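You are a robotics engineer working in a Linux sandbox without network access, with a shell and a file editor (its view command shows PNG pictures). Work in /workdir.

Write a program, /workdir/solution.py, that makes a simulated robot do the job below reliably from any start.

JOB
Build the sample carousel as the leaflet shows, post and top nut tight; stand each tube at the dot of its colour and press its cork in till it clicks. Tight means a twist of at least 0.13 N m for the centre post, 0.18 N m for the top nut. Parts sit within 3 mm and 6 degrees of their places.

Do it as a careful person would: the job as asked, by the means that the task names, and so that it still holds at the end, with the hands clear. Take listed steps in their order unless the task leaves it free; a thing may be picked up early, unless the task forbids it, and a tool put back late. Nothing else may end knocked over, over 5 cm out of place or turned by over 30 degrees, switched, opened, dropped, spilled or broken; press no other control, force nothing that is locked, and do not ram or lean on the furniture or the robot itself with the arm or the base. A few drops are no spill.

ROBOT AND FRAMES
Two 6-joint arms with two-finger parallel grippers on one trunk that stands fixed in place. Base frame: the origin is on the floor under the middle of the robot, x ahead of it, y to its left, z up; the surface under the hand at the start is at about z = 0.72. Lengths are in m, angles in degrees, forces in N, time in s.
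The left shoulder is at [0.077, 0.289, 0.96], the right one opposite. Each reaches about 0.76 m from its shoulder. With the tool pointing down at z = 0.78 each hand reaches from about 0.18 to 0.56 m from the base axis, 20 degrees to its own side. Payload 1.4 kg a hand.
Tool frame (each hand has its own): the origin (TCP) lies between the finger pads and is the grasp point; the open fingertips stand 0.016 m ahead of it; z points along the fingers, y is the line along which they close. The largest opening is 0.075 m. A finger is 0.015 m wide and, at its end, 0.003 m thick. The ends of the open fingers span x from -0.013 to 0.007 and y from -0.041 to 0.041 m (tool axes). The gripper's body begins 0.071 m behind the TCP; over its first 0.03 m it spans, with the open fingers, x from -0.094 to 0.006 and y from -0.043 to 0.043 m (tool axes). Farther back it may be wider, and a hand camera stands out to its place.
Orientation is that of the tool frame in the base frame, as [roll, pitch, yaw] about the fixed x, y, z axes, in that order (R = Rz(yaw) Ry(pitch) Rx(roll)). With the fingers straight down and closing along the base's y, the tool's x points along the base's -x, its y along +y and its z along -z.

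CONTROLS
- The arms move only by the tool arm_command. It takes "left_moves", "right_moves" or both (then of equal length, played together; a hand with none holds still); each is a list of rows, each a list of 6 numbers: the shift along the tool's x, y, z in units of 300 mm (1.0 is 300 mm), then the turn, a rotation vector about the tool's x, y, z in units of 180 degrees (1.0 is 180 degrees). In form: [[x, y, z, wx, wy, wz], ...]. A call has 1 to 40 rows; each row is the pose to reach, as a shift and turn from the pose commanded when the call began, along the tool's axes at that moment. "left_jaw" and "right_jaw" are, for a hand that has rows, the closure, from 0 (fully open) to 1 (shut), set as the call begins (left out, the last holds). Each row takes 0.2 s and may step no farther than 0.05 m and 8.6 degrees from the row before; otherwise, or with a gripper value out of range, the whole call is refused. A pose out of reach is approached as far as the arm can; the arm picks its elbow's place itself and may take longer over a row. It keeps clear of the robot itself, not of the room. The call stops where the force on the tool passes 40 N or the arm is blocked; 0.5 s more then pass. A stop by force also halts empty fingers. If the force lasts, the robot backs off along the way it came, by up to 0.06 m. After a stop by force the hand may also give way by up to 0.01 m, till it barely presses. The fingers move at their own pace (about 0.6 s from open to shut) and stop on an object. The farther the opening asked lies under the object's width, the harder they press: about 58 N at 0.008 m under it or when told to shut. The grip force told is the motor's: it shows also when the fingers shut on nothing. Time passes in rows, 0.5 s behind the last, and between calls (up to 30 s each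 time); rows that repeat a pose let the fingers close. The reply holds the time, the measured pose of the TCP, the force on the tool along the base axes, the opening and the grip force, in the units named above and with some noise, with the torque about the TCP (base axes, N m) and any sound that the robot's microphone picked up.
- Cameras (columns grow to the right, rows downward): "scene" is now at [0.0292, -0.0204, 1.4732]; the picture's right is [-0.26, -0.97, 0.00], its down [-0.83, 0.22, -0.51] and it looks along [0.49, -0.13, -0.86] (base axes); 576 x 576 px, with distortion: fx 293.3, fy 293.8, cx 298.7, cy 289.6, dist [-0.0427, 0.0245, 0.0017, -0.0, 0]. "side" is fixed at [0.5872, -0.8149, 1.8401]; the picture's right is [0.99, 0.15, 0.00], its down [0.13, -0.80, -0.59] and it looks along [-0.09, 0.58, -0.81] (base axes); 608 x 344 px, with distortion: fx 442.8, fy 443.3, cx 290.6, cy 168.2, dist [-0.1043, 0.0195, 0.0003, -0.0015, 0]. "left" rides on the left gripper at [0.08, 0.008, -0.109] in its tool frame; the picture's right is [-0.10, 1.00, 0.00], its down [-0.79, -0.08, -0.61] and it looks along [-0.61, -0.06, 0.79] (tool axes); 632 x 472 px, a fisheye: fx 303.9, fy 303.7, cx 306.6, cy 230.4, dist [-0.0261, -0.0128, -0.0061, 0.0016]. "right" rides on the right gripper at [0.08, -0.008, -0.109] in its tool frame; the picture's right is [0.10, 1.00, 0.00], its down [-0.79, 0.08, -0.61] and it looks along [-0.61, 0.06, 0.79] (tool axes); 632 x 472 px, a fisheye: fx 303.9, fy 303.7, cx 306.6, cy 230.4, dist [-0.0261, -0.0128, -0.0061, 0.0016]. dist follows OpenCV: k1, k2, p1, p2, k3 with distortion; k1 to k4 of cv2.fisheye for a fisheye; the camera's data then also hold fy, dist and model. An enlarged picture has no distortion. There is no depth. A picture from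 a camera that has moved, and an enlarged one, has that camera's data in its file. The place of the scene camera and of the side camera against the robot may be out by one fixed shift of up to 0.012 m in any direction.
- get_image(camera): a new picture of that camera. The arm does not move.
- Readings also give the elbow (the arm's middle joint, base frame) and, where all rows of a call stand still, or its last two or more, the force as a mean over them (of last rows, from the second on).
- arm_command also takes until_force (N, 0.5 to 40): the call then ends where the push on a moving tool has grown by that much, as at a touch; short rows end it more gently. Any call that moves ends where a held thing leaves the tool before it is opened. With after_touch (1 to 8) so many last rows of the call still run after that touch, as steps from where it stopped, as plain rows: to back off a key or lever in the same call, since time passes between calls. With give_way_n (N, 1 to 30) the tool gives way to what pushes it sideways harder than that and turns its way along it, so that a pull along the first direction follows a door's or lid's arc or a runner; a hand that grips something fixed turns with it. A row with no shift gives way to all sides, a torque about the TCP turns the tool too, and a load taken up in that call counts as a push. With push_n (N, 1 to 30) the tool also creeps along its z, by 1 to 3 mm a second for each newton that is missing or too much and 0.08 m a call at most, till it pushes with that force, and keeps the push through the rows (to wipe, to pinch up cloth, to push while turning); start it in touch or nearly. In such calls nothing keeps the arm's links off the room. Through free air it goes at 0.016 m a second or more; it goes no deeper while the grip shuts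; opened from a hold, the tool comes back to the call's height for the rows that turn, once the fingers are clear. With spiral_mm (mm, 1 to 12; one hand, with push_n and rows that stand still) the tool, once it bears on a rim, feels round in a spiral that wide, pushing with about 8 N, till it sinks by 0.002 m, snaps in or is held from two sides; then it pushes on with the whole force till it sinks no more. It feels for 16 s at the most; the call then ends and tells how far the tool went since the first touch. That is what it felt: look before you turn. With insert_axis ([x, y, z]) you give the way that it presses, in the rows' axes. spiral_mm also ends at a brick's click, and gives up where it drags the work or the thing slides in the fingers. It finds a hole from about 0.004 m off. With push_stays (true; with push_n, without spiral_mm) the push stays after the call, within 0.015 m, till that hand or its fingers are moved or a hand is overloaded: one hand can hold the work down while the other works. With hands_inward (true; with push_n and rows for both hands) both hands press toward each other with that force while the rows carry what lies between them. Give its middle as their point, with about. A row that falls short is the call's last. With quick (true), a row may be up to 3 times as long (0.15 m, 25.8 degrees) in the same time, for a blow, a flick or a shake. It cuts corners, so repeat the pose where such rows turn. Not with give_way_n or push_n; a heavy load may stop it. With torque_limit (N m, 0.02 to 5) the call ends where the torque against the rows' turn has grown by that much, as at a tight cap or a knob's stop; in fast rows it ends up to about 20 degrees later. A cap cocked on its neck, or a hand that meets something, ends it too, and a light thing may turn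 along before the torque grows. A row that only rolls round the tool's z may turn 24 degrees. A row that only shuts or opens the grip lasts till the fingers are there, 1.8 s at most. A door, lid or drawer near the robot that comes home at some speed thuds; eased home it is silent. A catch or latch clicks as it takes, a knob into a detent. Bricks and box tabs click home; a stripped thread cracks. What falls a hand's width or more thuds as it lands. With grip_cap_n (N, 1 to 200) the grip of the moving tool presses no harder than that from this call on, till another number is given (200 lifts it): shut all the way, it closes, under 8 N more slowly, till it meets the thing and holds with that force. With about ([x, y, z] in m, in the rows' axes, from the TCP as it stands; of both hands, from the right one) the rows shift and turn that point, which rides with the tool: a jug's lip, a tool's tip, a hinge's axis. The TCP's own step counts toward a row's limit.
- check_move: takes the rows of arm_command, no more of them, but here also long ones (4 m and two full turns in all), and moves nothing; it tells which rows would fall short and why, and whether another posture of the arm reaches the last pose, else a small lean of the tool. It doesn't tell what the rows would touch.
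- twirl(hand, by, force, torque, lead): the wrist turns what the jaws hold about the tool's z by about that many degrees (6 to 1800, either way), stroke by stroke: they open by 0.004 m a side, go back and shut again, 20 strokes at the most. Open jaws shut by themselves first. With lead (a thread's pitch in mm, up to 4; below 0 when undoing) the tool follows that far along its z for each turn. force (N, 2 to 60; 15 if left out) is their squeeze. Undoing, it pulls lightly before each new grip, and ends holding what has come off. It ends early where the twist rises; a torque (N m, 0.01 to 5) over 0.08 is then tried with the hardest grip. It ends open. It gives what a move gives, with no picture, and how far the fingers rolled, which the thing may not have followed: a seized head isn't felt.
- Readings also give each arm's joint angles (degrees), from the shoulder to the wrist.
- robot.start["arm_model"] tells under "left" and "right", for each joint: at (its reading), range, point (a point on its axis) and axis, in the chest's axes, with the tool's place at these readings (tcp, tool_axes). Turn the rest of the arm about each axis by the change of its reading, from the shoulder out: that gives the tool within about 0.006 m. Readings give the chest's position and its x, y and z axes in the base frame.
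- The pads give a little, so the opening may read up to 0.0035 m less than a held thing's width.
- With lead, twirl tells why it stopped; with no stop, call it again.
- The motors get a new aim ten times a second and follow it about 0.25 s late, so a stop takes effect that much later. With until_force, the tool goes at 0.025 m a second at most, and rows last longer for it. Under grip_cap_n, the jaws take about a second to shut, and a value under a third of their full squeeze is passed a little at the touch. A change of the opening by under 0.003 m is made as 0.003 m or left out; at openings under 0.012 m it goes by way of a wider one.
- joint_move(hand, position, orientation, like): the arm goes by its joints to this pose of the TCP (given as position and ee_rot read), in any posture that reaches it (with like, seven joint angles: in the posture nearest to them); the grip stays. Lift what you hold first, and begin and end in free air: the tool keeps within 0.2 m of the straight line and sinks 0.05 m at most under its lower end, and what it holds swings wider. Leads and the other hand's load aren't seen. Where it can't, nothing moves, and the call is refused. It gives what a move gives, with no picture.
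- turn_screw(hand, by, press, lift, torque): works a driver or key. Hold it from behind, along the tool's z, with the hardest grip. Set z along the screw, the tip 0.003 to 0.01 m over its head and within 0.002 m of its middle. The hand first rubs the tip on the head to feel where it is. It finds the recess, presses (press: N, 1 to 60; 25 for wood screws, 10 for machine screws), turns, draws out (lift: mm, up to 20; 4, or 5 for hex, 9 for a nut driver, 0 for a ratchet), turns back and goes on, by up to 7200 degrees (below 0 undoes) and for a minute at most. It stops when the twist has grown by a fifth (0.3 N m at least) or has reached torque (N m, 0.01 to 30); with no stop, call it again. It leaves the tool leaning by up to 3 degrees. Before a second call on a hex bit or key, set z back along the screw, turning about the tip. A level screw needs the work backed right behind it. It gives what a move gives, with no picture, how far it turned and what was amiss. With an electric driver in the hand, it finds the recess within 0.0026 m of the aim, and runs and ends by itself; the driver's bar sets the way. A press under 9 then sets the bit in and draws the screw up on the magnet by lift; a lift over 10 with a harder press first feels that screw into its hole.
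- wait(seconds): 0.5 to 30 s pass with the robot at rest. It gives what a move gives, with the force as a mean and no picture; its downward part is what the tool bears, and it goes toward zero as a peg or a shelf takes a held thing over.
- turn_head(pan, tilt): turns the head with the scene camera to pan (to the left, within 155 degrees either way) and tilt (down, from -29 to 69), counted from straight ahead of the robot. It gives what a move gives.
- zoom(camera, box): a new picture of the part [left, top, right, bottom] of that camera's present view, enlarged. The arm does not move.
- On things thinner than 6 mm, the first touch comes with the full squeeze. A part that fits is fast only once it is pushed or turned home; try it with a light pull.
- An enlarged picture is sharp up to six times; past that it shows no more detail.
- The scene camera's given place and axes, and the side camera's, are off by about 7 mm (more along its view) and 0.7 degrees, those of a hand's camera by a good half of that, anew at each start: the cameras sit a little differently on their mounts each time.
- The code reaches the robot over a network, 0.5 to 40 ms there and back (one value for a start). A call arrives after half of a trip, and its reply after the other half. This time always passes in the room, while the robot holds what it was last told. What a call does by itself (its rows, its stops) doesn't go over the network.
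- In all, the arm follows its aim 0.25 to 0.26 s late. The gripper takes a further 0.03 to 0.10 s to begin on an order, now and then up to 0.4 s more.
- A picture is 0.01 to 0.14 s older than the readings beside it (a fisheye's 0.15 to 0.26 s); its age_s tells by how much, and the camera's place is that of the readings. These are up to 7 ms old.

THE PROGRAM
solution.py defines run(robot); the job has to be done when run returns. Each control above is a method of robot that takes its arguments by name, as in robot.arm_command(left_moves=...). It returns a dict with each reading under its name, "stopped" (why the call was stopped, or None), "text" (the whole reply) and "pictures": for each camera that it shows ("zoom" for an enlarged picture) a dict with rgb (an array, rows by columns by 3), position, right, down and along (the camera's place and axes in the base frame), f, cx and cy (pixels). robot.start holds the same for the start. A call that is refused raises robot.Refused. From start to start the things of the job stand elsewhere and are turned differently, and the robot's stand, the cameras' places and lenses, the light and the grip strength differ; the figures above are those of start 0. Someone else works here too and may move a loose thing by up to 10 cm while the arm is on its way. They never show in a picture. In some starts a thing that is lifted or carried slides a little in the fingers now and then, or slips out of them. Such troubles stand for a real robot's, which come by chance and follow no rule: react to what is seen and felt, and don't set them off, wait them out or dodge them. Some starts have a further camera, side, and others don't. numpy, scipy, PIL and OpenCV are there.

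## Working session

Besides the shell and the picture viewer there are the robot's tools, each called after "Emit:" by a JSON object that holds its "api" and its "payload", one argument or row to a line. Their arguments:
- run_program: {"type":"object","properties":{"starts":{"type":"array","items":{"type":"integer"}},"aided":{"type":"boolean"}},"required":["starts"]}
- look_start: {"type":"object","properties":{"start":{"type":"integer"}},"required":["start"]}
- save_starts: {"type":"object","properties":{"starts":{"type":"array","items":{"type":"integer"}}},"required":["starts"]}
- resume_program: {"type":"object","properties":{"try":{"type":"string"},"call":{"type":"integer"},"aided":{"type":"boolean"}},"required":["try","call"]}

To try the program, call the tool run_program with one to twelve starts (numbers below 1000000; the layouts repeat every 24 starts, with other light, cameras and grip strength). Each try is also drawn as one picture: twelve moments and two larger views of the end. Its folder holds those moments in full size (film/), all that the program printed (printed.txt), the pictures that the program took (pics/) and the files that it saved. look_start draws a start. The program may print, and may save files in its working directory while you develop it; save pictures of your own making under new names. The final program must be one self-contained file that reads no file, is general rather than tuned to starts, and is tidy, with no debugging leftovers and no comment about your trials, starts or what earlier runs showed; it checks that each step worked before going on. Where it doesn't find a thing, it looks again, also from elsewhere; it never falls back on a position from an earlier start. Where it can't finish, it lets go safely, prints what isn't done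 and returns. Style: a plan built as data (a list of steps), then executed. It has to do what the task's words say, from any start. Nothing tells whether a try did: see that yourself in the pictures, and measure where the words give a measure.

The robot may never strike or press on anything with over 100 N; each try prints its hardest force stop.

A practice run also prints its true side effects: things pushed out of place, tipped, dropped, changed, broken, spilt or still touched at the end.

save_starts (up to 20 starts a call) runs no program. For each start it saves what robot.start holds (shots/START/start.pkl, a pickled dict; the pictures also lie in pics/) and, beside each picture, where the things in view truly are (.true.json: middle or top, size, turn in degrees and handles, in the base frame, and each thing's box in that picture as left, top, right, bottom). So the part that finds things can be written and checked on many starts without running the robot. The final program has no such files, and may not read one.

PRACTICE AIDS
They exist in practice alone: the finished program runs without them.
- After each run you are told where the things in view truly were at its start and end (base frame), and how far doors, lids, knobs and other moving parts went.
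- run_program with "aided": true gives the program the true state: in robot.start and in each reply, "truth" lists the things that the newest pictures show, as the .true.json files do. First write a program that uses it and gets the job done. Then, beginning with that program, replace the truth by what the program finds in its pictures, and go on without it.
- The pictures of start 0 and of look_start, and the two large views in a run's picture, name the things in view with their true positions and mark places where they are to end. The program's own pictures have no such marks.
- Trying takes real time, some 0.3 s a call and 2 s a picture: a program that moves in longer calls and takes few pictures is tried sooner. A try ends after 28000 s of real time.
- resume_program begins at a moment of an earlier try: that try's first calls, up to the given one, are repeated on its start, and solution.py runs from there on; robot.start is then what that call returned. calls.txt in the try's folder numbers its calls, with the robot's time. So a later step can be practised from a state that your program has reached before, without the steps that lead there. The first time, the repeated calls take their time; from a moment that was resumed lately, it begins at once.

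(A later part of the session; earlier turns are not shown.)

```bash
cd /workdir; cat src/00_head.py src/10_geometry.py src/15_view.py src/20_arm.py
```

```text
"""Builds the sample carousel: post, disc, top nut, seven tubes, seven corks."""

import copy
import itertools
import math
from dataclasses import dataclass, replace
from functools import lru_cache, partial

import cv2
import numpy as np
from scipy.spatial.transform import Rotation


# ---------------------------------------------------------------------------
# Geometry
# ---------------------------------------------------------------------------

UP = np.array([0.0, 0.0, 1.0])


def unit(v):
    v = np.asarray(v, float)
    return v / np.maximum(np.linalg.norm(v, axis=-1, keepdims=True), 1e-12)


def length(v):
    return float(np.linalg.norm(v))


def wrap(angle, period=360.0):
    return (angle + period / 2) % period - period / 2


def heading(v):
    return math.degrees(math.atan2(v[1], v[0]))


def toward(azimuth):
    return np.array([math.cos(math.radians(azimuth)), math.sin(math.radians(azimuth)), 0.0])


def rotation(vector):
    return cv2.Rodrigues(np.asarray(vector, float))[0]


def rotvec(R):
    return Rotation.from_matrix(R).as_rotvec()


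def about(axis, degrees):
    return rotation(np.asarray(axis, float) * math.radians(degrees))


def frame(R=None, p=None):
    T = np.eye(4)
    if R is not None:
        T[:3, :3] = R
    if p is not None:
        T[:3, 3] = p
    return T


def inverse(T):
    return frame(T[:3, :3].T, -T[:3, :3].T @ T[:3, 3])


def carry(T, points):
    return np.asarray(points, float) @ T[:3, :3].T + T[:3, 3]


def shifted(T, offset):
    return frame(T[:3, :3], T[:3, 3] + offset)


def turned(T, R, pivot):
    """The pose T after a turn R about the point pivot."""
    return frame(R @ T[:3, :3], pivot + R @ (T[:3, 3] - pivot))


def nudge(twist):
    return frame(rotation(twist[3:]), twist[:3])


def twist_of(T):
    return np.r_[T[:3, 3], rotvec(T[:3, :3])]


def skew(v):
    return np.array([[0, -v[2], v[1]], [v[2], 0, -v[0]], [-v[1], v[0], 0.0]])


def adjoint(T):
    R = T[:3, :3]
    return np.block([[R, skew(T[:3, 3]) @ R], [np.zeros((3, 3)), R]])


def aligning(a, b):
    """The smallest turn that takes direction a to direction b."""
    axis = np.cross(a, b)
    return rotation(unit(axis) * math.atan2(length(axis), a @ b))


def gap(A, B):
    """Distance in metres and angle in degrees between two poses."""
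    twist = twist_of(inverse(A) @ B)
    return length(twist[:3]), math.degrees(length(twist[3:]))


def tool_axes(azimuth, lean, roll=0.0):
    """Fingers down, closing level, then leaned so that their tips point toward azimuth."""
    return about(UP, azimuth) @ about([0, 1, 0], -lean) @ np.diag([-1.0, 1, -1]) @ about(UP, roll)


def ring(radius, z=0.0, count=24, centre=(0, 0, 0)):
    a = np.arange(count) * 2 * np.pi / count
    return np.c_[radius * np.cos(a), radius * np.sin(a), np.full(count, z)] + centre


def best_of(options, enough):
    """The best of the (mark, thing) options, or the first whose mark is enough."""
    best = (-math.inf, None)
    for option in options:
        best = max(best, option, key=lambda either: either[0])
        if best[0] >= enough:
            break
    return best


def straight(A, B, step=0.035, turn=7.0):
    """Poses along the straight way from A to B, without A."""
    distance, angle = gap(A, B)
    count = max(1, math.ceil(max(distance / step, angle / turn)))
    spin = rotvec(A[:3, :3].T @ B[:3, :3])
    return [frame(A[:3, :3] @ rotation(spin * s), A[:3, 3] + (B[:3, 3] - A[:3, 3]) * s)
            for s in np.arange(1, count + 1) / count]


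# ---------------------------------------------------------------------------
# Pictures
# ---------------------------------------------------------------------------

class View:
    """A picture with its lens. `told` is the camera pose that came with it, `camera` the best estimate."""

    def __init__(self, picture, source):
        self.source = source
        self.rgb = np.ascontiguousarray(picture["rgb"], np.uint8)
        self.size = np.array(self.rgb.shape[1::-1])
        self.focal = np.array([picture["f"], picture.get("fy", picture["f"])], float)
        self.centre = np.array([picture["cx"], picture["cy"]], float)
        self.model = picture.get("model")
        self.dist = np.array(picture.get("dist", np.zeros(5)), float)
        axes = np.c_[picture["right"], picture["down"], picture["along"]]
        self.told = frame(Rotation.from_matrix(axes).as_matrix(), picture["position"])
        self.camera = self.told
        self.read = self.tool = self.opening = self.blind = None
        self.smoothed, self.edge_fields = {}, {}

    def pixels(self, points):
        """Pixels of points given in the camera's frame."""
        k = self.dist
        xy = points[..., :2] / np.maximum(points[..., 2:], 1e-6)
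        if self.model == "fisheye":
            off_axis = np.linalg.norm(points[..., :2], axis=-1, keepdims=True) + 1e-12
            angle = np.minimum(np.arctan2(off_axis, points[..., 2:]), 1.3)
            xy = points[..., :2] / off_axis * angle * np.polyval([k[3], k[2], k[1], k[0], 1], angle ** 2)
        elif self.model:
            xy = xy * np.polyval([k[4], k[1], k[0], 1], np.minimum((xy ** 2).sum(-1, keepdims=True), 4))
        return xy * self.focal + self.centre

    def project(self, points):
        return self.pixels(carry(inverse(self.camera), points))

    def rays(self, pixels):
        """Unit directions, in the camera's frame, through the pixels."""
        xy = ((np.asarray(pixels, float) - self.centre) / self.focal).reshape(-1, 1, 2)
        if self.model == "fisheye":
            xy = cv2.fisheye.undistortPoints(xy, np.eye(3), self.dist)
        elif self.model:
            xy = cv2.undistortPoints(xy, np.eye(3), self.dist)
        return unit(np.c_[xy.reshape(-1, 2), np.ones(len(xy))])

    def shows(self, pixels, border=0):
        inside = ((pixels >= border) & (pixels <= self.size - 1 - border)).all(-1)
        if self.blind is not None:
            inside &= sample(self.blind, pixels) < 0.5
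        return inside

    def box_around(self, points):
        """A square box in the picture around points given in the camera's frame."""
        pixels = np.clip(self.pixels(points), 0, self.size)
        low, high = pixels.min(0), pixels.max(0)
        half = np.clip((high - low).max() / 2, 55, self.size.min() / 2)
        middle = np.clip((low + high) / 2, half, self.size - half)
        return [int(round(v)) for v in np.r_[middle - half, middle + half]]

    def smooth(self, sigma=1.0):
        if sigma not in self.smoothed:
            self.smoothed[sigma] = cv2.GaussianBlur(self.rgb.astype(np.float32), (0, 0), sigma)
        return self.smoothed[sigma]

    def edges(self, sigma):
        """Per pixel, the doubled angle of the edge's normal, as a vector that is short where the edge is faint."""
        if sigma not in self.edge_fields:
            image = self.smooth(sigma)
            gx, gy = (cv2.Sobel(image, cv2.CV_32F, *order, scale=1 / 8) for order in ((1, 0), (0, 1)))
            xx, yy, xy = (gx * gx).sum(2), (gy * gy).sum(2), (gx * gy).sum(2)
            self.edge_fields[sigma] = np.dstack([xx - yy, 2 * xy]) / (xx + yy + (3 / sigma) ** 2)[..., None]
        return self.edge_fields[sigma]


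def sample(image, pixels):
    """Interpolated values of an image at an array of pixels of any shape."""
    flat = np.clip(np.reshape(pixels, (-1, 2)), -9, 9999).astype(np.float32)
    grid = np.resize(flat, (len(flat) // 1024 + 1, 1024, 2))
    values = cv2.remap(image, grid[..., 0], grid[..., 1], cv2.INTER_LINEAR, borderMode=cv2.BORDER_REPLICATE)
    return values.reshape(-1, *image.shape[2:])[:len(flat)].reshape(pixels.shape[:-1] + image.shape[2:])


def hue_saturation(rgb):
    hsv = cv2.cvtColor(np.asarray(rgb, np.float32).reshape(-1, 1, 3), cv2.COLOR_RGB2HSV).reshape(np.shape(rgb))
    return hsv[..., 0], hsv[..., 1]


def peaks(score, radius, floor):
    """Row and column of the local maxima of a map, best first."""
    score = np.asarray(score, np.float32)
    disc = cv2.getStructuringElement(cv2.MORPH_ELLIPSE, (2 * radius + 1, 2 * radius + 1))
    cells = np.argwhere((score >= cv2.dilate(score, disc)) & (score > floor))
    found = []
    for cell in cells[np.argsort(-score[tuple(cells.T)])]:
        if all(length(cell - other) > radius for other in found):
            found.append(cell)
    return np.array(found, int).reshape(-1, 2)


# ---------------------------------------------------------------------------
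# One arm: kinematics, its calibration, motion
# ---------------------------------------------------------------------------

SHOULDER_OUT, SHOULDER_UP, UPPER_ARM = 0.02, 0.0409, 0.264
FOREARM = np.array([0.245, 0.0, 0.06])
WRIST_LINK, ROLL_LINK = 0.074, 0.0353
FLANGE = frame([[0, 0, 1], [0, 1, 0], [-1, 0, 0]], [0.131, 0, -0.044])
JOINT_AXES = np.eye(3)[[2, 1, 1, 1, 2, 0]]
JOINT_TURNS = np.array([skew(axis) for axis in JOINT_AXES])
JOINT_STIFFNESS = np.array([80, 80, 80, 10, 10, 10])
ELBOW_STRAIGHT = math.degrees(math.atan2(FOREARM[2], FOREARM[0]))
FULL_OPENING = 0.075
MAX_ROWS = 40


class Trouble(Exception):
    """A step did not go as planned."""


class Stopped(Trouble):
    """The robot ended a move early."""


class Hand:
    """An arm with its gripper and camera.

    Poses are true poses of the fingers in the room, unless they are called `read`:
    those are what the motors report. The links' `flaws` and the camera's place `eye` convert between the two.
    """

    def __init__(self, robot, side):
        start = robot.start
        model = start["arm_model"][side]
        self.robot, self.side = robot, side
        self.sign = 1 if side == "left" else -1
        self.senses = np.array([-self.sign, 1, 1, 1, self.sign, -self.sign])
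        self.root = np.add(start["chest position"], model["point"][0])
        self.bones = np.array([frame(p=p) for p in (self.root, [SHOULDER_OUT, 0, SHOULDER_UP], [0, 0, UPPER_ARM], FOREARM,
                                                    [WRIST_LINK, 0, 0], [ROLL_LINK, 0, 0])] + [FLANGE])
        self.limits = np.delete(np.array(model["range"], float), 2, axis=0)
        self.limits[2, 0] = ELBOW_STRAIGHT
        self.reply = start
        self.lens = View(start["pictures"][side], side)
        self.mount = inverse(self.read) @ self.lens.told
        self.eye = self.mount.copy()
        self.flaws = np.eye(4)
        self.aim, self.still = self.read, True
        self.load = self.load_pose = None
        self.heard = ""

    # Kinematics

    def links(self, joints, flaws=np.eye(4)):
        """Frames of the six links and of the tool."""
        angles = np.radians((joints - [0, 0, 90, 0, 90, 0]) * self.senses)[:, None, None]
        steps = self.bones.copy()
        steps[:6, :3, :3] += np.sin(angles) * JOINT_TURNS + (1 - np.cos(angles)) * JOINT_TURNS @ JOINT_TURNS
        return list(itertools.accumulate(steps @ flaws, np.matmul))

    def joints(self, read):
        """Joint angles for a read pose; beyond reach the elbow comes out past straight."""
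        R = read[:3, :3]
        wrist = read[:3, 3] - (FLANGE[0, 3] + ROLL_LINK) * R[:, 2] + FLANGE[2, 3] * R[:, 0] - self.root
        swing = math.atan2(wrist[1], wrist[0])
        R = rotation([0, 0, -swing]) @ R
        side = math.asin(min(1.0, max(-1.0, R[1, 2])))
        pitch = math.atan2(-R[2, 2], R[0, 2])
        out = math.hypot(wrist[0], wrist[1]) - SHOULDER_OUT - WRIST_LINK * math.cos(pitch)
        up = wrist[2] - SHOULDER_UP + WRIST_LINK * math.sin(pitch)
        span, fore = math.hypot(out, up), length(FOREARM)
        cosine = (UPPER_ARM ** 2 + span ** 2 - fore ** 2) / (2 * UPPER_ARM * span)
        upper = math.pi / 2 - math.atan2(up, out) - math.acos(min(1.0, cosine))
        lower = math.radians(ELBOW_STRAIGHT) - math.atan2(up - UPPER_ARM * math.cos(upper),
                                                          out - UPPER_ARM * math.sin(upper))
        rest = (rotation([0, pitch, 0]) @ rotation([0, 0, side])).T @ R
        joints = np.degrees([-self.sign * swing, upper, lower - upper + math.pi / 2, pitch - lower,
                             math.pi / 2 + self.sign * side, -self.sign * math.atan2(rest[2, 1], rest[1, 1])])
        joints[2] -= 100 * max(0.0, span - UPPER_ARM - fore)
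        joints[3] = wrap(joints[3])
        return joints

    def distortion(self, read):
        """The true tool frame, seen from the read one."""
        joints = self.joints(read)
        return inverse(self.links(joints)[-1]) @ self.links(joints, self.flaws)[-1] @ self.mount @ inverse(self.eye)

    def to_read(self, pose, rounds=2):
        read = pose
        for _ in range(rounds):
            read = pose @ inverse(self.distortion(read))
        return read

    def posture(self, pose):
        return self.joints(self.to_read(pose, 1))

    def pressing(self, read, push):
        """The aim beyond a read pose at which the soft joints press straight down with push newtons."""
        joints = self.joints(read)
        links = self.links(joints)
        levers = np.array([np.cross(T[:3, :3] @ axis, links[-1][:3, 3] - T[:3, 3]) for T, axis in zip(links, JOINT_AXES)])
        bends = np.degrees(-push * levers[:, 2] * self.senses / JOINT_STIFFNESS)
        return read @ inverse(links[-1]) @ self.links(joints + bends)[-1]

    def slack(self, joints):
        """Degrees to the nearest joint limit; the elbow's count half, as its last ones add no reach."""
        room = np.minimum(joints - self.limits[:, 0], self.limits[:, 1] - joints)
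        room[2] /= 2
        return float(room.min())

    def bearing(self, point):
        return heading(point - self.root)

    # Readings

    @property
    def read(self):
        R = Rotation.from_euler("xyz", self.reply[self.side + "_ee_rot"], degrees=True).as_matrix()
        return frame(R, self.reply[self.side + "_position"])

    @property
    def pose(self):
        return self.read @ self.distortion(self.read)

    @property
    def opening(self):
        return self.reply[self.side + "_width"]

    @property
    def force(self):
        return np.array(self.reply.get(self.side + "_mean force", self.reply[self.side + "_force"]))

    @property
    def torque(self):
        return np.array(self.reply[self.side + "_torque"])

    # Motion

    def take(self, reply):
        """Notes a reply. After a stop the robot aims at where the tool is."""
        self.reply = reply
        self.heard += str(reply.get("heard", ""))
        if reply["stopped"]:
            self.anchor()
            raise Stopped(f"the {self.side} hand: {reply['stopped']}")

    def play(self, aims, opening=None, **options):
        """Runs on from the last aim through further ones."""
        if opening is not None:
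            options[self.side + "_jaw"] = float(np.clip(1 - opening / FULL_OPENING, 0, 1))
        self.still = False
        for first in range(0, len(aims), MAX_ROWS):
            batch = aims[first:first + MAX_ROWS]
            rows = [twist_of(inverse(self.aim) @ T) / np.repeat([0.3, np.pi], 3) for T in batch]
            self.aim = batch[-1]
            self.take(self.robot.arm_command(**{self.side + "_moves": np.round(rows, 6).tolist()}, **options))

    def anchor(self):
        """In free air: counts the aim from where the tool is, which cancels the arm's sag."""
        self.aim = self.read

    def follow(self, poses, push=0.0, step=0.01, turn=7.0, **options):
        """Moves straight through the poses, pressing down with push newtons."""
        stops = [self.aim] + [self.pressing(self.to_read(pose), push) for pose in poses]
        self.play([T for A, B in zip(stops, stops[1:]) for T in straight(A, B, step, turn)], **options)

    def slide(self, pose, step=0.01):
        """A straight move that starts in free air."""
        self.anchor()
        self.follow([pose], step=step)

    def rise(self, height):
        """Straight up by a height, or as far as the arm reaches."""
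        poses = [shifted(self.pose, z * UP) for z in np.linspace(0, height, 12)]
        reached = [pose for pose in poses if self.slack(self.posture(pose)) > 2]
        if reached:
            self.slide(reached[-1])

    def settle(self, pose, tolerance=0.0008, tries=3):
        """Small corrections until friction lets the arm rest at the pose."""
        for _ in range(tries):
            distance, angle = gap(self.pose, pose)
            if distance < tolerance and angle < tolerance * 1000:
                break
            self.slide(pose)

    def jaws(self, opening, **options):
        self.play([self.aim] * 3, opening, **options)

    def pause(self, seconds=0.5):
        self.take(self.robot.wait(seconds=seconds))

    def come_to_rest(self):
        """Pictures are older than their readings, so the arm has to have stood still for a while."""
        for _ in range(6):
            if self.still:
                break
            before = self.read
            self.pause()
            self.still = gap(before, self.read)[0] < 0.0015

    # Pictures

    def look(self, points=None):
        """A picture of the hand's camera, enlarged on the given points of the room if there are any."""
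        self.come_to_rest()
        if points is None:
            picture = self.robot.get_image(camera=self.side)["pictures"][self.side]
        else:
            box = self.lens.box_around(carry(inverse(self.pose @ self.eye), points))
            picture = self.robot.zoom(camera=self.side, box=box)["pictures"]["zoom"]
        view = View(picture, self.side)
        view.read, view.opening = view.told @ inverse(self.mount), self.opening
        self.locate(view)
        return view

    def locate(self, view):
        view.tool = view.read @ self.distortion(view.read)
        view.camera = view.tool @ self.eye
```

```bash
cd /workdir; cat src/25_shapes.py src/30_calibration.py
```

```text
# ---------------------------------------------------------------------------
# The parts, and fitting their outlines to pictures
# ---------------------------------------------------------------------------

TABLE = 0.72
BASE_TOP, DOT_CIRCLE, POCKET_CIRCLE = 0.02, 0.079, 0.052
HUES = {"green": 125, "yellow": 48, "red": 0, "purple": 275, "orange": 25, "blue": 220, "pink": 335}
COLOURS = list(HUES)


@dataclass(frozen=True)
class Shape:
    """A turned part: (radius, height) along its outside from the foot up, and flat rings (x, y, z, radius)."""

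    profile: tuple
    rings: tuple = ()
    clear_above: float = 1.0
    holes: tuple = ()

    @property
    def height(self):
        return self.profile[-1][1]

    @property
    def radius(self):
        return max(r for r, _ in self.profile)

    def drums(self):
        """(radius, foot, top) of the cylinders that lie within the part."""
        return [(min(r0, r1), z0, z1) for (r0, z0), (r1, z1) in zip(self.profile, self.profile[1:]) if z1 > z0]

    def hull(self, pose, margin=0.0):
        r = self.radius + margin
        return carry(pose, np.r_[ring(r, -margin, 12), ring(r, self.height + margin, 12)])

    def outline(self, eye, spacing=0.002):
        """Points on the edges as seen from eye, and the directions of these edges."""
        points, directions = [], []
        for x, y, z, r in [(0, 0, z, r) for r, z in self.profile] + list(self.rings + self.holes):
            circle = ring(1.0, 0, int(np.clip(2 * np.pi * r / spacing, 12, 60)))
            points.append(r * circle + [x, y, z])
            directions.append(np.cross(UP, circle))
        for (r0, z0), (r1, z1) in zip(self.profile, self.profile[1:]):
            if z1 - z0 < 2 * spacing:
                continue
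            cosine = (r0 + (r1 - r0) * (eye[2] - z0) / (z1 - z0)) / max(length(eye[:2]), 1e-6)
            steps = np.linspace(0, 1, int((z1 - z0) / spacing) + 2)[1:-1, None]
            for side in (-1, 1) if abs(cosine) < 1 else ():
                out = toward(heading(eye) + side * math.degrees(math.acos(cosine)))
                foot, top = r0 * out + z0 * UP, r1 * out + z1 * UP
                points.append(foot + steps * (top - foot))
                directions.append(np.tile(unit(top - foot), (len(steps), 1)))
        return np.concatenate(points), np.concatenate(directions)

    def hides(self, pose, points, eye, swell=-0.0002):
        """Which points of the room the part, standing at pose, hides from eye."""
        start = carry(inverse(pose), points)
        way = carry(inverse(pose), eye) - start
        way[np.abs(way[:, 2]) < 1e-9, 2] = 1e-9
        nearest = -(start[:, :2] * way[:, :2]).sum(1) / ((way[:, :2] ** 2).sum(1) + 1e-12)
        hidden = np.zeros(len(start), bool)
        for radius, foot, top in self.drums():
            levels = np.array([[foot + 1e-5], [min(top, self.clear_above) - 1e-5]])
            ends = np.sort((levels - start[:, 2]) / way[:, 2], axis=0).clip(0, 1)
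            closest = start[:, :2] + nearest.clip(*ends)[:, None] * way[:, :2]
            hits = (ends[1] > ends[0]) & (np.linalg.norm(closest, axis=1) < radius + swell)
            for x, y, _, bore in self.holes:
                hits &= np.linalg.norm(start[:, :2] + ends[..., None] * way[:, :2] - [x, y], axis=2).max(0) > bore - swell
            hidden |= hits
        return hidden


@dataclass
class Stack:
    """Parts that are fixed to each other, as pairs of shape and pose."""

    parts: list

    def outline(self, eye):
        outlines = [(T, *shape.outline(carry(inverse(T), eye))) for shape, T in self.parts]
        return (np.concatenate([carry(T, points) for T, points, _ in outlines]),
                np.concatenate([directions @ T[:3, :3].T for T, _, directions in outlines]))

    def hides(self, pose, points, eye):
        return np.any([shape.hides(pose @ T, points, eye) for shape, T in self.parts], axis=0)


def seven(circle, z, radius):
    return tuple((*point, radius) for point in ring(circle, z, 7))


def millimetres(*pairs):
    return tuple((radius / 1000, height / 1000) for radius, height in pairs)


BASE = Shape(millimetres((89.7, 0), (89.7, 20)),
             seven(DOT_CIRCLE, BASE_TOP, 0.0085) + seven(POCKET_CIRCLE, BASE_TOP, 0.0132))
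POST = Shape(millimetres((10.95, 0), (10.95, 50), (2.9, 50), (2.9, 75.45), (2, 77)))
DISC = Shape(millimetres((71.7, 0), (71.7, 6), (10.4, 6), (10.4, 18)),
             ((0, 0, 0.018, 0.0034),), holes=seven(POCKET_CIRCLE, 0.006, 0.01365))
NUT = Shape(millimetres((10, 0), (10, 12), (15, 17), (15, 30), (12, 34)))
TUBE = Shape(millimetres((12.5, 0), (12.7, 24.8), (12.7, 61.7), (12.5, 95)), ((0, 0, 0.0788, 0.0107),), 0.0788)
CORK = Shape(millimetres((9.2, 0), (10.3, 2.7), (10.3, 12), (15, 12), (15, 24.5), (13.5, 26)))
FINISHED_CAROUSEL = Shape(millimetres((72, 0), (72, 123)))

FINGER_LENGTH = np.array([-110, -52, -36, -20, -9, 0, 8, 14, 16]) / 1000
FINGER_BACK = np.array([-94, -94, -50, -30.7, -23.4, -17.6, -10.4, -4.9, -3]) / 1000
FINGER_THICKNESS = np.array([26, 26, 17.9, 11.1, 7.1, 5.8, 4.2, 3.2, 2.8]) / 1000
FINGER_FRONT, BODY_FRONT = 0.005, -0.056


@dataclass
class Fingers:
    """The fingers' outline in the tool's frame, as the hand's own camera sees it."""

    opening: float

    def outline(self, eye):
        outer = np.c_[np.full(6, FINGER_FRONT), FINGER_THICKNESS[2:-1], FINGER_LENGTH[2:-1]]
        inner = np.c_[FINGER_BACK[3:-1], np.zeros(5), FINGER_LENGTH[3:-1]]
        tip = np.array([[FINGER_FRONT, 0.0022, 0.015], [FINGER_FRONT, 0.0003, 0.015]])
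        lines = [(line + [0, self.opening / 2, 0]) * [1, side, 1] for line in (outer, inner, tip) for side in (-1, 1)]
        pieces = [piece for line in lines for piece in zip(line, line[1:])]
        return (np.concatenate([np.linspace(a, b, 8)[1:-1] for a, b in pieces]),
                np.repeat([unit(b - a) for a, b in pieces], 6, axis=0))

    def hides(self, pose, points, eye):
        return np.zeros(len(points), bool)


def gripper_hides(view, points, margin=0.002):
    """Which points of the room lie behind the fingers or the body of the hand that took the view."""
    eye = (inverse(view.tool) @ view.camera)[:3, 3]
    rays = unit(carry(inverse(view.tool), points) - eye)
    depths = np.arange(0.07, 0.19, 0.003)
    x, y, z = (eye + rays[:, None] * depths[:, None]).T
    before = depths[:, None] < np.linalg.norm(points - view.camera[:3, 3], axis=1) - margin
    aside = np.abs(y) - view.opening / 2
    finger = (aside > -margin / 2) & (aside < np.interp(z, FINGER_LENGTH, FINGER_THICKNESS) + margin)
    within = (x < FINGER_FRONT + margin) & (x > np.interp(z, FINGER_LENGTH, FINGER_BACK) - margin)
    return (before & within & (z < FINGER_LENGTH[-1] + margin) & (finger | (z < BODY_FRONT))).any(0)


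def doubled(normals):
    x, y = normals[..., 0], normals[..., 1]
    return np.stack([x * x - y * y, 2 * x * y], -1)


def seen_outline(shape, pose, view, others=()):
    """The outline points that the view shows: in the part's frame, as pixels, and their normals there."""
    eye = view.camera[:3, 3]
    local, directions = shape.outline(carry(inverse(pose), eye))
    points = carry(pose, local)
    pixels = view.project(points)
    along = view.project(carry(pose, local + 1e-4 * directions)) - pixels
    keep = view.shows(pixels, 4) & ~shape.hides(pose, points, eye)
    for other in others:
        keep &= ~other.shape.hides(other.pose, points, eye, 0.0008)
    if view.tool is not None:
        keep &= ~gripper_hides(view, points)
    return local[keep], pixels[keep], unit(along[keep, ::-1] * [1, -1])


def pixels_per_metre(view, point):
    return view.focal[0] / length(point - view.camera[:3, 3])


def search(shape, pose, views, radius, others=(), across=UP):
    """The pose, shifted across a direction by up to radius, whose outline meets the most edges; and how well."""
    step = max(0.0008, radius / 20)
    shifts = np.mgrid[-radius:radius + 1e-6:step, -radius:radius + 1e-6:step, 0:1].reshape(3, -1).T
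    shifts = shifts @ aligning(UP, unit(across)).T
    total, count = -0.05 * np.linalg.norm(shifts, axis=1) / radius, 0.2
    for view in views:
        local, _, normals = seen_outline(shape, pose, view, others)
        if len(local) >= 15:
            edges = view.edges(max(1, round(0.6 * step * pixels_per_metre(view, pose[:3, 3]))))
            moved = view.project(carry(pose, local) + shifts[:, None])
            total, count = total + (sample(edges, moved) * doubled(normals)).sum(2).mean(1), count + 1
    return shifted(pose, shifts[total.argmax()]), total.max() / count


def nearest_edges(image, pixels, normals, reach):
    """How far along each normal the best edge within reach lies, and how steep it is."""
    steps = np.arange(-reach - 1.5, reach + 1.6, 0.5)
    profiles = sample(image, pixels[:, None] + steps[:, None] * normals[:, None])
    slopes = np.linalg.norm(profiles[:, 2:] - profiles[:, :-2], axis=2)
    before, at, after = slopes[:, :-2], slopes[:, 1:-1], slopes[:, 2:]
    crests = np.sqrt(at) * (at >= np.maximum(before, after)) * np.exp(-(steps[2:-2] / reach) ** 2)
    best = np.arange(len(pixels)), crests.argmax(1)
    fine = (before[best] - after[best]) / np.minimum(2 * (before[best] - 2 * at[best] + after[best]), -1e-6)
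    return steps[2:-2][best[1]] + 0.5 * fine.clip(-1, 1), at[best] * (crests[best] > 0)


def agreement(shape, pose, views, others=()):
    """How much of the outline lies along edges, counted for the direction in which the least of it does."""
    shares = []
    for view in views:
        _, pixels, normals = seen_outline(shape, pose, view, others)
        if len(pixels) >= 15:
            edges = view.edges(max(1, round(0.0003 * pixels_per_metre(view, pose[:3, 3]))))
            along = (sample(edges, pixels) * doubled(normals)).sum(1)
            weights = (normals @ ring(1.0, 0, 24)[:12, :2].T) ** 4
            shares.append((along @ weights / (weights.sum(0) + 1)).min())
    return float(np.mean(shares)) if shares else 0.0


def fit(shape, pose, views, doubt, others=(), reaches=(0.002, 0.0012, 0.0007, 0.0005), prior=None):
    """Moves the pose until the outline lies on the views' edges; also tells its agreement with them.

    doubt is how far off the prior, or else the pose, may be: three shifts and three turns in the part's axes.
    """
    first = pose if prior is None else prior
    for reach in np.repeat(reaches, 2):
        stiffness = np.diag(1 / np.square(doubt))
        pull = stiffness @ twist_of(inverse(pose) @ first)
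        for view in views:
            local, pixels, normals = seen_outline(shape, pose, view, others)
            if len(local) < 15:
                continue
            scale = pixels_per_metre(view, pose[:3, 3])
            image = view.smooth(max(1.0, round(0.00025 * scale, 0)))
            offsets, steepness = nearest_edges(image, pixels, normals, max(reach * scale, 1.5))
            effect = np.stack([((view.project(carry(pose @ nudge(e), local)) - pixels) * normals).sum(1)
                               for e in 1e-5 * np.eye(6)], 1) / 1e-5
            clear = np.clip(steepness - 1, 0, 2) / 2
            weights = clear / (1 + (2.5 * offsets / (reach * scale)) ** 2) * 30 / len(local) / (0.0002 * scale) ** 2
            stiffness += effect.T @ (effect * weights[:, None])
            pull += effect.T @ (offsets * weights)
        pose = pose @ nudge(np.linalg.solve(stiffness, pull))
    return pose, agreement(shape, pose, views, others)


def sight(shape, guesses, view, radius, doubt, others=()):
    """Pose and agreement of a part that lies within radius of one of the guesses; doubt(pose) is as for fit.

    The first guess is the likeliest, and wins where another agrees only a little better.
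    """
    across = view.camera[:3, 3] - guesses[0][:3, 3]
    found = [(*search(shape, guess, [view], radius, others, across), guess) for guess in guesses]
    fits = [fit(shape, pose, [view], doubt(guess), others, prior=guess)
            for pose, _, guess in found[:1] + sorted(found[1:], key=lambda result: -result[1])[:3]]
    best = max(fits, key=lambda result: result[1])
    return best if best[1] > fits[0][1] + 0.04 else fits[0]


# ---------------------------------------------------------------------------
# Calibration: the base's dots show where each hand's camera truly is
# ---------------------------------------------------------------------------

class Plan:
    """A level grid over the table, onto which pictures are laid."""

    def __init__(self, low, high, cell):
        self.low, self.cell = np.array(low, float), cell
        self.xy = np.moveaxis(np.mgrid[low[0]:high[0]:cell, low[1]:high[1]:cell], 0, -1)

    def points(self, z):
        return np.dstack([self.xy, np.full(self.xy.shape[:2], z)])

    def picture(self, view, z):
        """The view as if all that it shows lay at height z, and the cells that it covers."""
        pixels = view.project(self.points(z)).astype(np.float32)
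        return sample(view.smooth(0.6), pixels), view.shows(pixels, 3)

    def place(self, cell, z):
        return np.r_[self.low + np.multiply(cell, self.cell), z]


def dot_candidates(view, z):
    """Places and hues of the coloured spots of about a dot's size."""
    plan = Plan((0.1, -0.5), (0.85, 0.5), 0.0015)
    image, covered = plan.picture(view, z)
    inner, outer = (cv2.GaussianBlur(image, (0, 0), size / plan.cell) for size in (0.004, 0.008))
    contrast = (inner - outer).max(2) / (outer.mean(2) + 20)
    hue, saturation = hue_saturation(inner)
    cells = peaks(contrast * covered * (saturation > 0.15), 7, 0.05)[:150]
    return np.array([plan.place(cell, z) for cell in cells]).reshape(-1, 3), hue[tuple(cells.T)]


def spot_base(view):
    """A rough pose of the base from its ring of coloured dots, or None."""
    spots, hues = dot_candidates(view, TABLE + BASE_TOP)
    dots = ring(DOT_CIRCLE, BASE_TOP, 7)
    places, pattern = spots[:, 0] + 1j * spots[:, 1], dots[:, 0] + 1j * dots[:, 1]
    off_hue = np.abs(wrap(hues - np.array(list(HUES.values()))[:, None]))
    best_score, best = 3.2, None
    for (k, i), (m, j) in itertools.combinations(np.argwhere(off_hue < 22), 2):
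        if (m - k) % 7 not in (2, 3, 4, 5):
            continue
        scale = (places[j] - places[i]) / (pattern[m] - pattern[k])
        if abs(abs(scale) - 1) < 0.15:
            expected = places[i] + scale * (pattern - pattern[k])
            match = 1 - (np.abs(expected[:, None] - places) / 0.014) ** 2 - (off_hue / 35) ** 2
            if match.max(1).clip(0).sum() > best_score:
                best_score, best = match.max(1).clip(0).sum(), match
    if best is None or (best.max(1) > 0).sum() < 5:
        return None
    found = best.max(1) > 0
    rays = carry(inverse(view.camera), spots[best.argmax(1)[found]])
    _, turns, shifts, _ = cv2.solvePnPGeneric(dots[found], rays[:, :2] / rays[:, 2:], np.eye(3), None,
                                              flags=cv2.SOLVEPNP_IPPE)
    poses = [view.camera @ frame(rotation(turn.ravel()), shift.ravel()) for turn, shift in zip(turns, shifts)]
    return max(poses, key=lambda pose: pose[2, 2])


def sight_base(view):
    """The base's pose in the camera's frame, or None."""
    pose = spot_base(view)
    if pose is None:
        return None
    pose, share = fit(BASE, pose, [view], [0.05] * 3 + [0.3] * 3, reaches=(0.004, 0.003, 0.002, 0.001, 0.0005))
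    return inverse(view.camera) @ pose if share > 0.45 else None


class Calibration:
    """Small twists of all links of both arms, estimated together with the base's pose."""

    NOISE = np.repeat([0.0007, math.radians(0.1)], 3)
    LINK_DOUBT = np.r_[np.c_[np.full((6, 3), 0.002), np.radians(0.15 + 1.85 * JOINT_AXES)].ravel(),
                       [0.004] * 3, [math.radians(0.5)] * 3]
    DOUBT = np.r_[LINK_DOUBT, LINK_DOUBT, 0.1, 0.1, 1e-4, 1e-4, 1e-4, 0.5]

    def __init__(self, hands, base):
        self.hands, self.sightings = hands, []
        self.guess = frame(about(UP, heading(base[:3, 0])), [base[0, 3], base[1, 3], TABLE])
        self.state = np.zeros(len(self.DOUBT))
        self.covariance = np.diag(self.DOUBT ** 2)

    @property
    def base(self):
        return self.guess @ nudge(self.state[-6:])

    def effect(self, hand, read):
        """How the unknowns shift the base as seen from a read pose, in units of the noise; and the camera's pose."""
        links = hand.links(hand.joints(read), hand.flaws)
        first = self.hands.index(hand) * len(self.LINK_DOUBT)
        rows = np.zeros((6, len(self.state)))
        rows[:, first:first + len(self.LINK_DOUBT)] = np.hstack([adjoint(inverse(self.base) @ T) for T in links])
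        rows[:, -6:] = -np.eye(6)
        return rows / self.NOISE[:, None], links[-1] @ hand.mount

    def news(self, hand, read):
        """How much a look from a read pose would tell."""
        rows = self.effect(hand, read)[0]
        return np.linalg.slogdet(np.eye(6) + rows @ self.covariance @ rows.T)[1]

    def add(self, hand, read, sighting):
        self.sightings.append((hand, read, sighting))
        for _ in range(4):
            stiffness, pull, misses = np.diag(self.DOUBT ** -2.0), -self.state / self.DOUBT ** 2, []
            for viewer, viewpoint, seen in self.sightings:
                rows, camera = self.effect(viewer, viewpoint)
                miss = twist_of(inverse(camera @ seen) @ self.base) / self.NOISE
                stiffness += rows.T @ rows
                pull += rows.T @ miss
                misses.append(length(miss))
            self.covariance = np.linalg.inv(stiffness)
            self.state += self.covariance @ pull
            for viewer, twists in zip(self.hands, self.state[:-6].reshape(2, 7, 6)):
                viewer.flaws = np.array([nudge(twist) for twist in twists])
        return misses


def locate_fingers(hand, views):
    """Finds where the camera sits on the hand: in the mean of several views only the fingers stay sharp."""
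    mean = copy.copy(hand.lens)
    mean.rgb = (255 * np.mean([np.sqrt(view.rgb / 255) for view in views], axis=0)).astype(np.uint8)
    mean.camera, mean.smoothed, mean.edge_fields = hand.mount, {}, {}
    fingers = Fingers(views[0].opening)
    fits = [fit(fingers, search(fingers, frame(p=z * UP), [mean], 0.014)[0], [mean], [0.004] * 3 + [0.006] * 3)
            for z in (-0.006, 0, 0.006)]
    pose, share = max(fits, key=lambda result: result[1])
    if share < 0.2:
        raise Trouble(f"the {hand.side} camera does not show the fingers")
    hand.eye = inverse(pose) @ hand.mount
```

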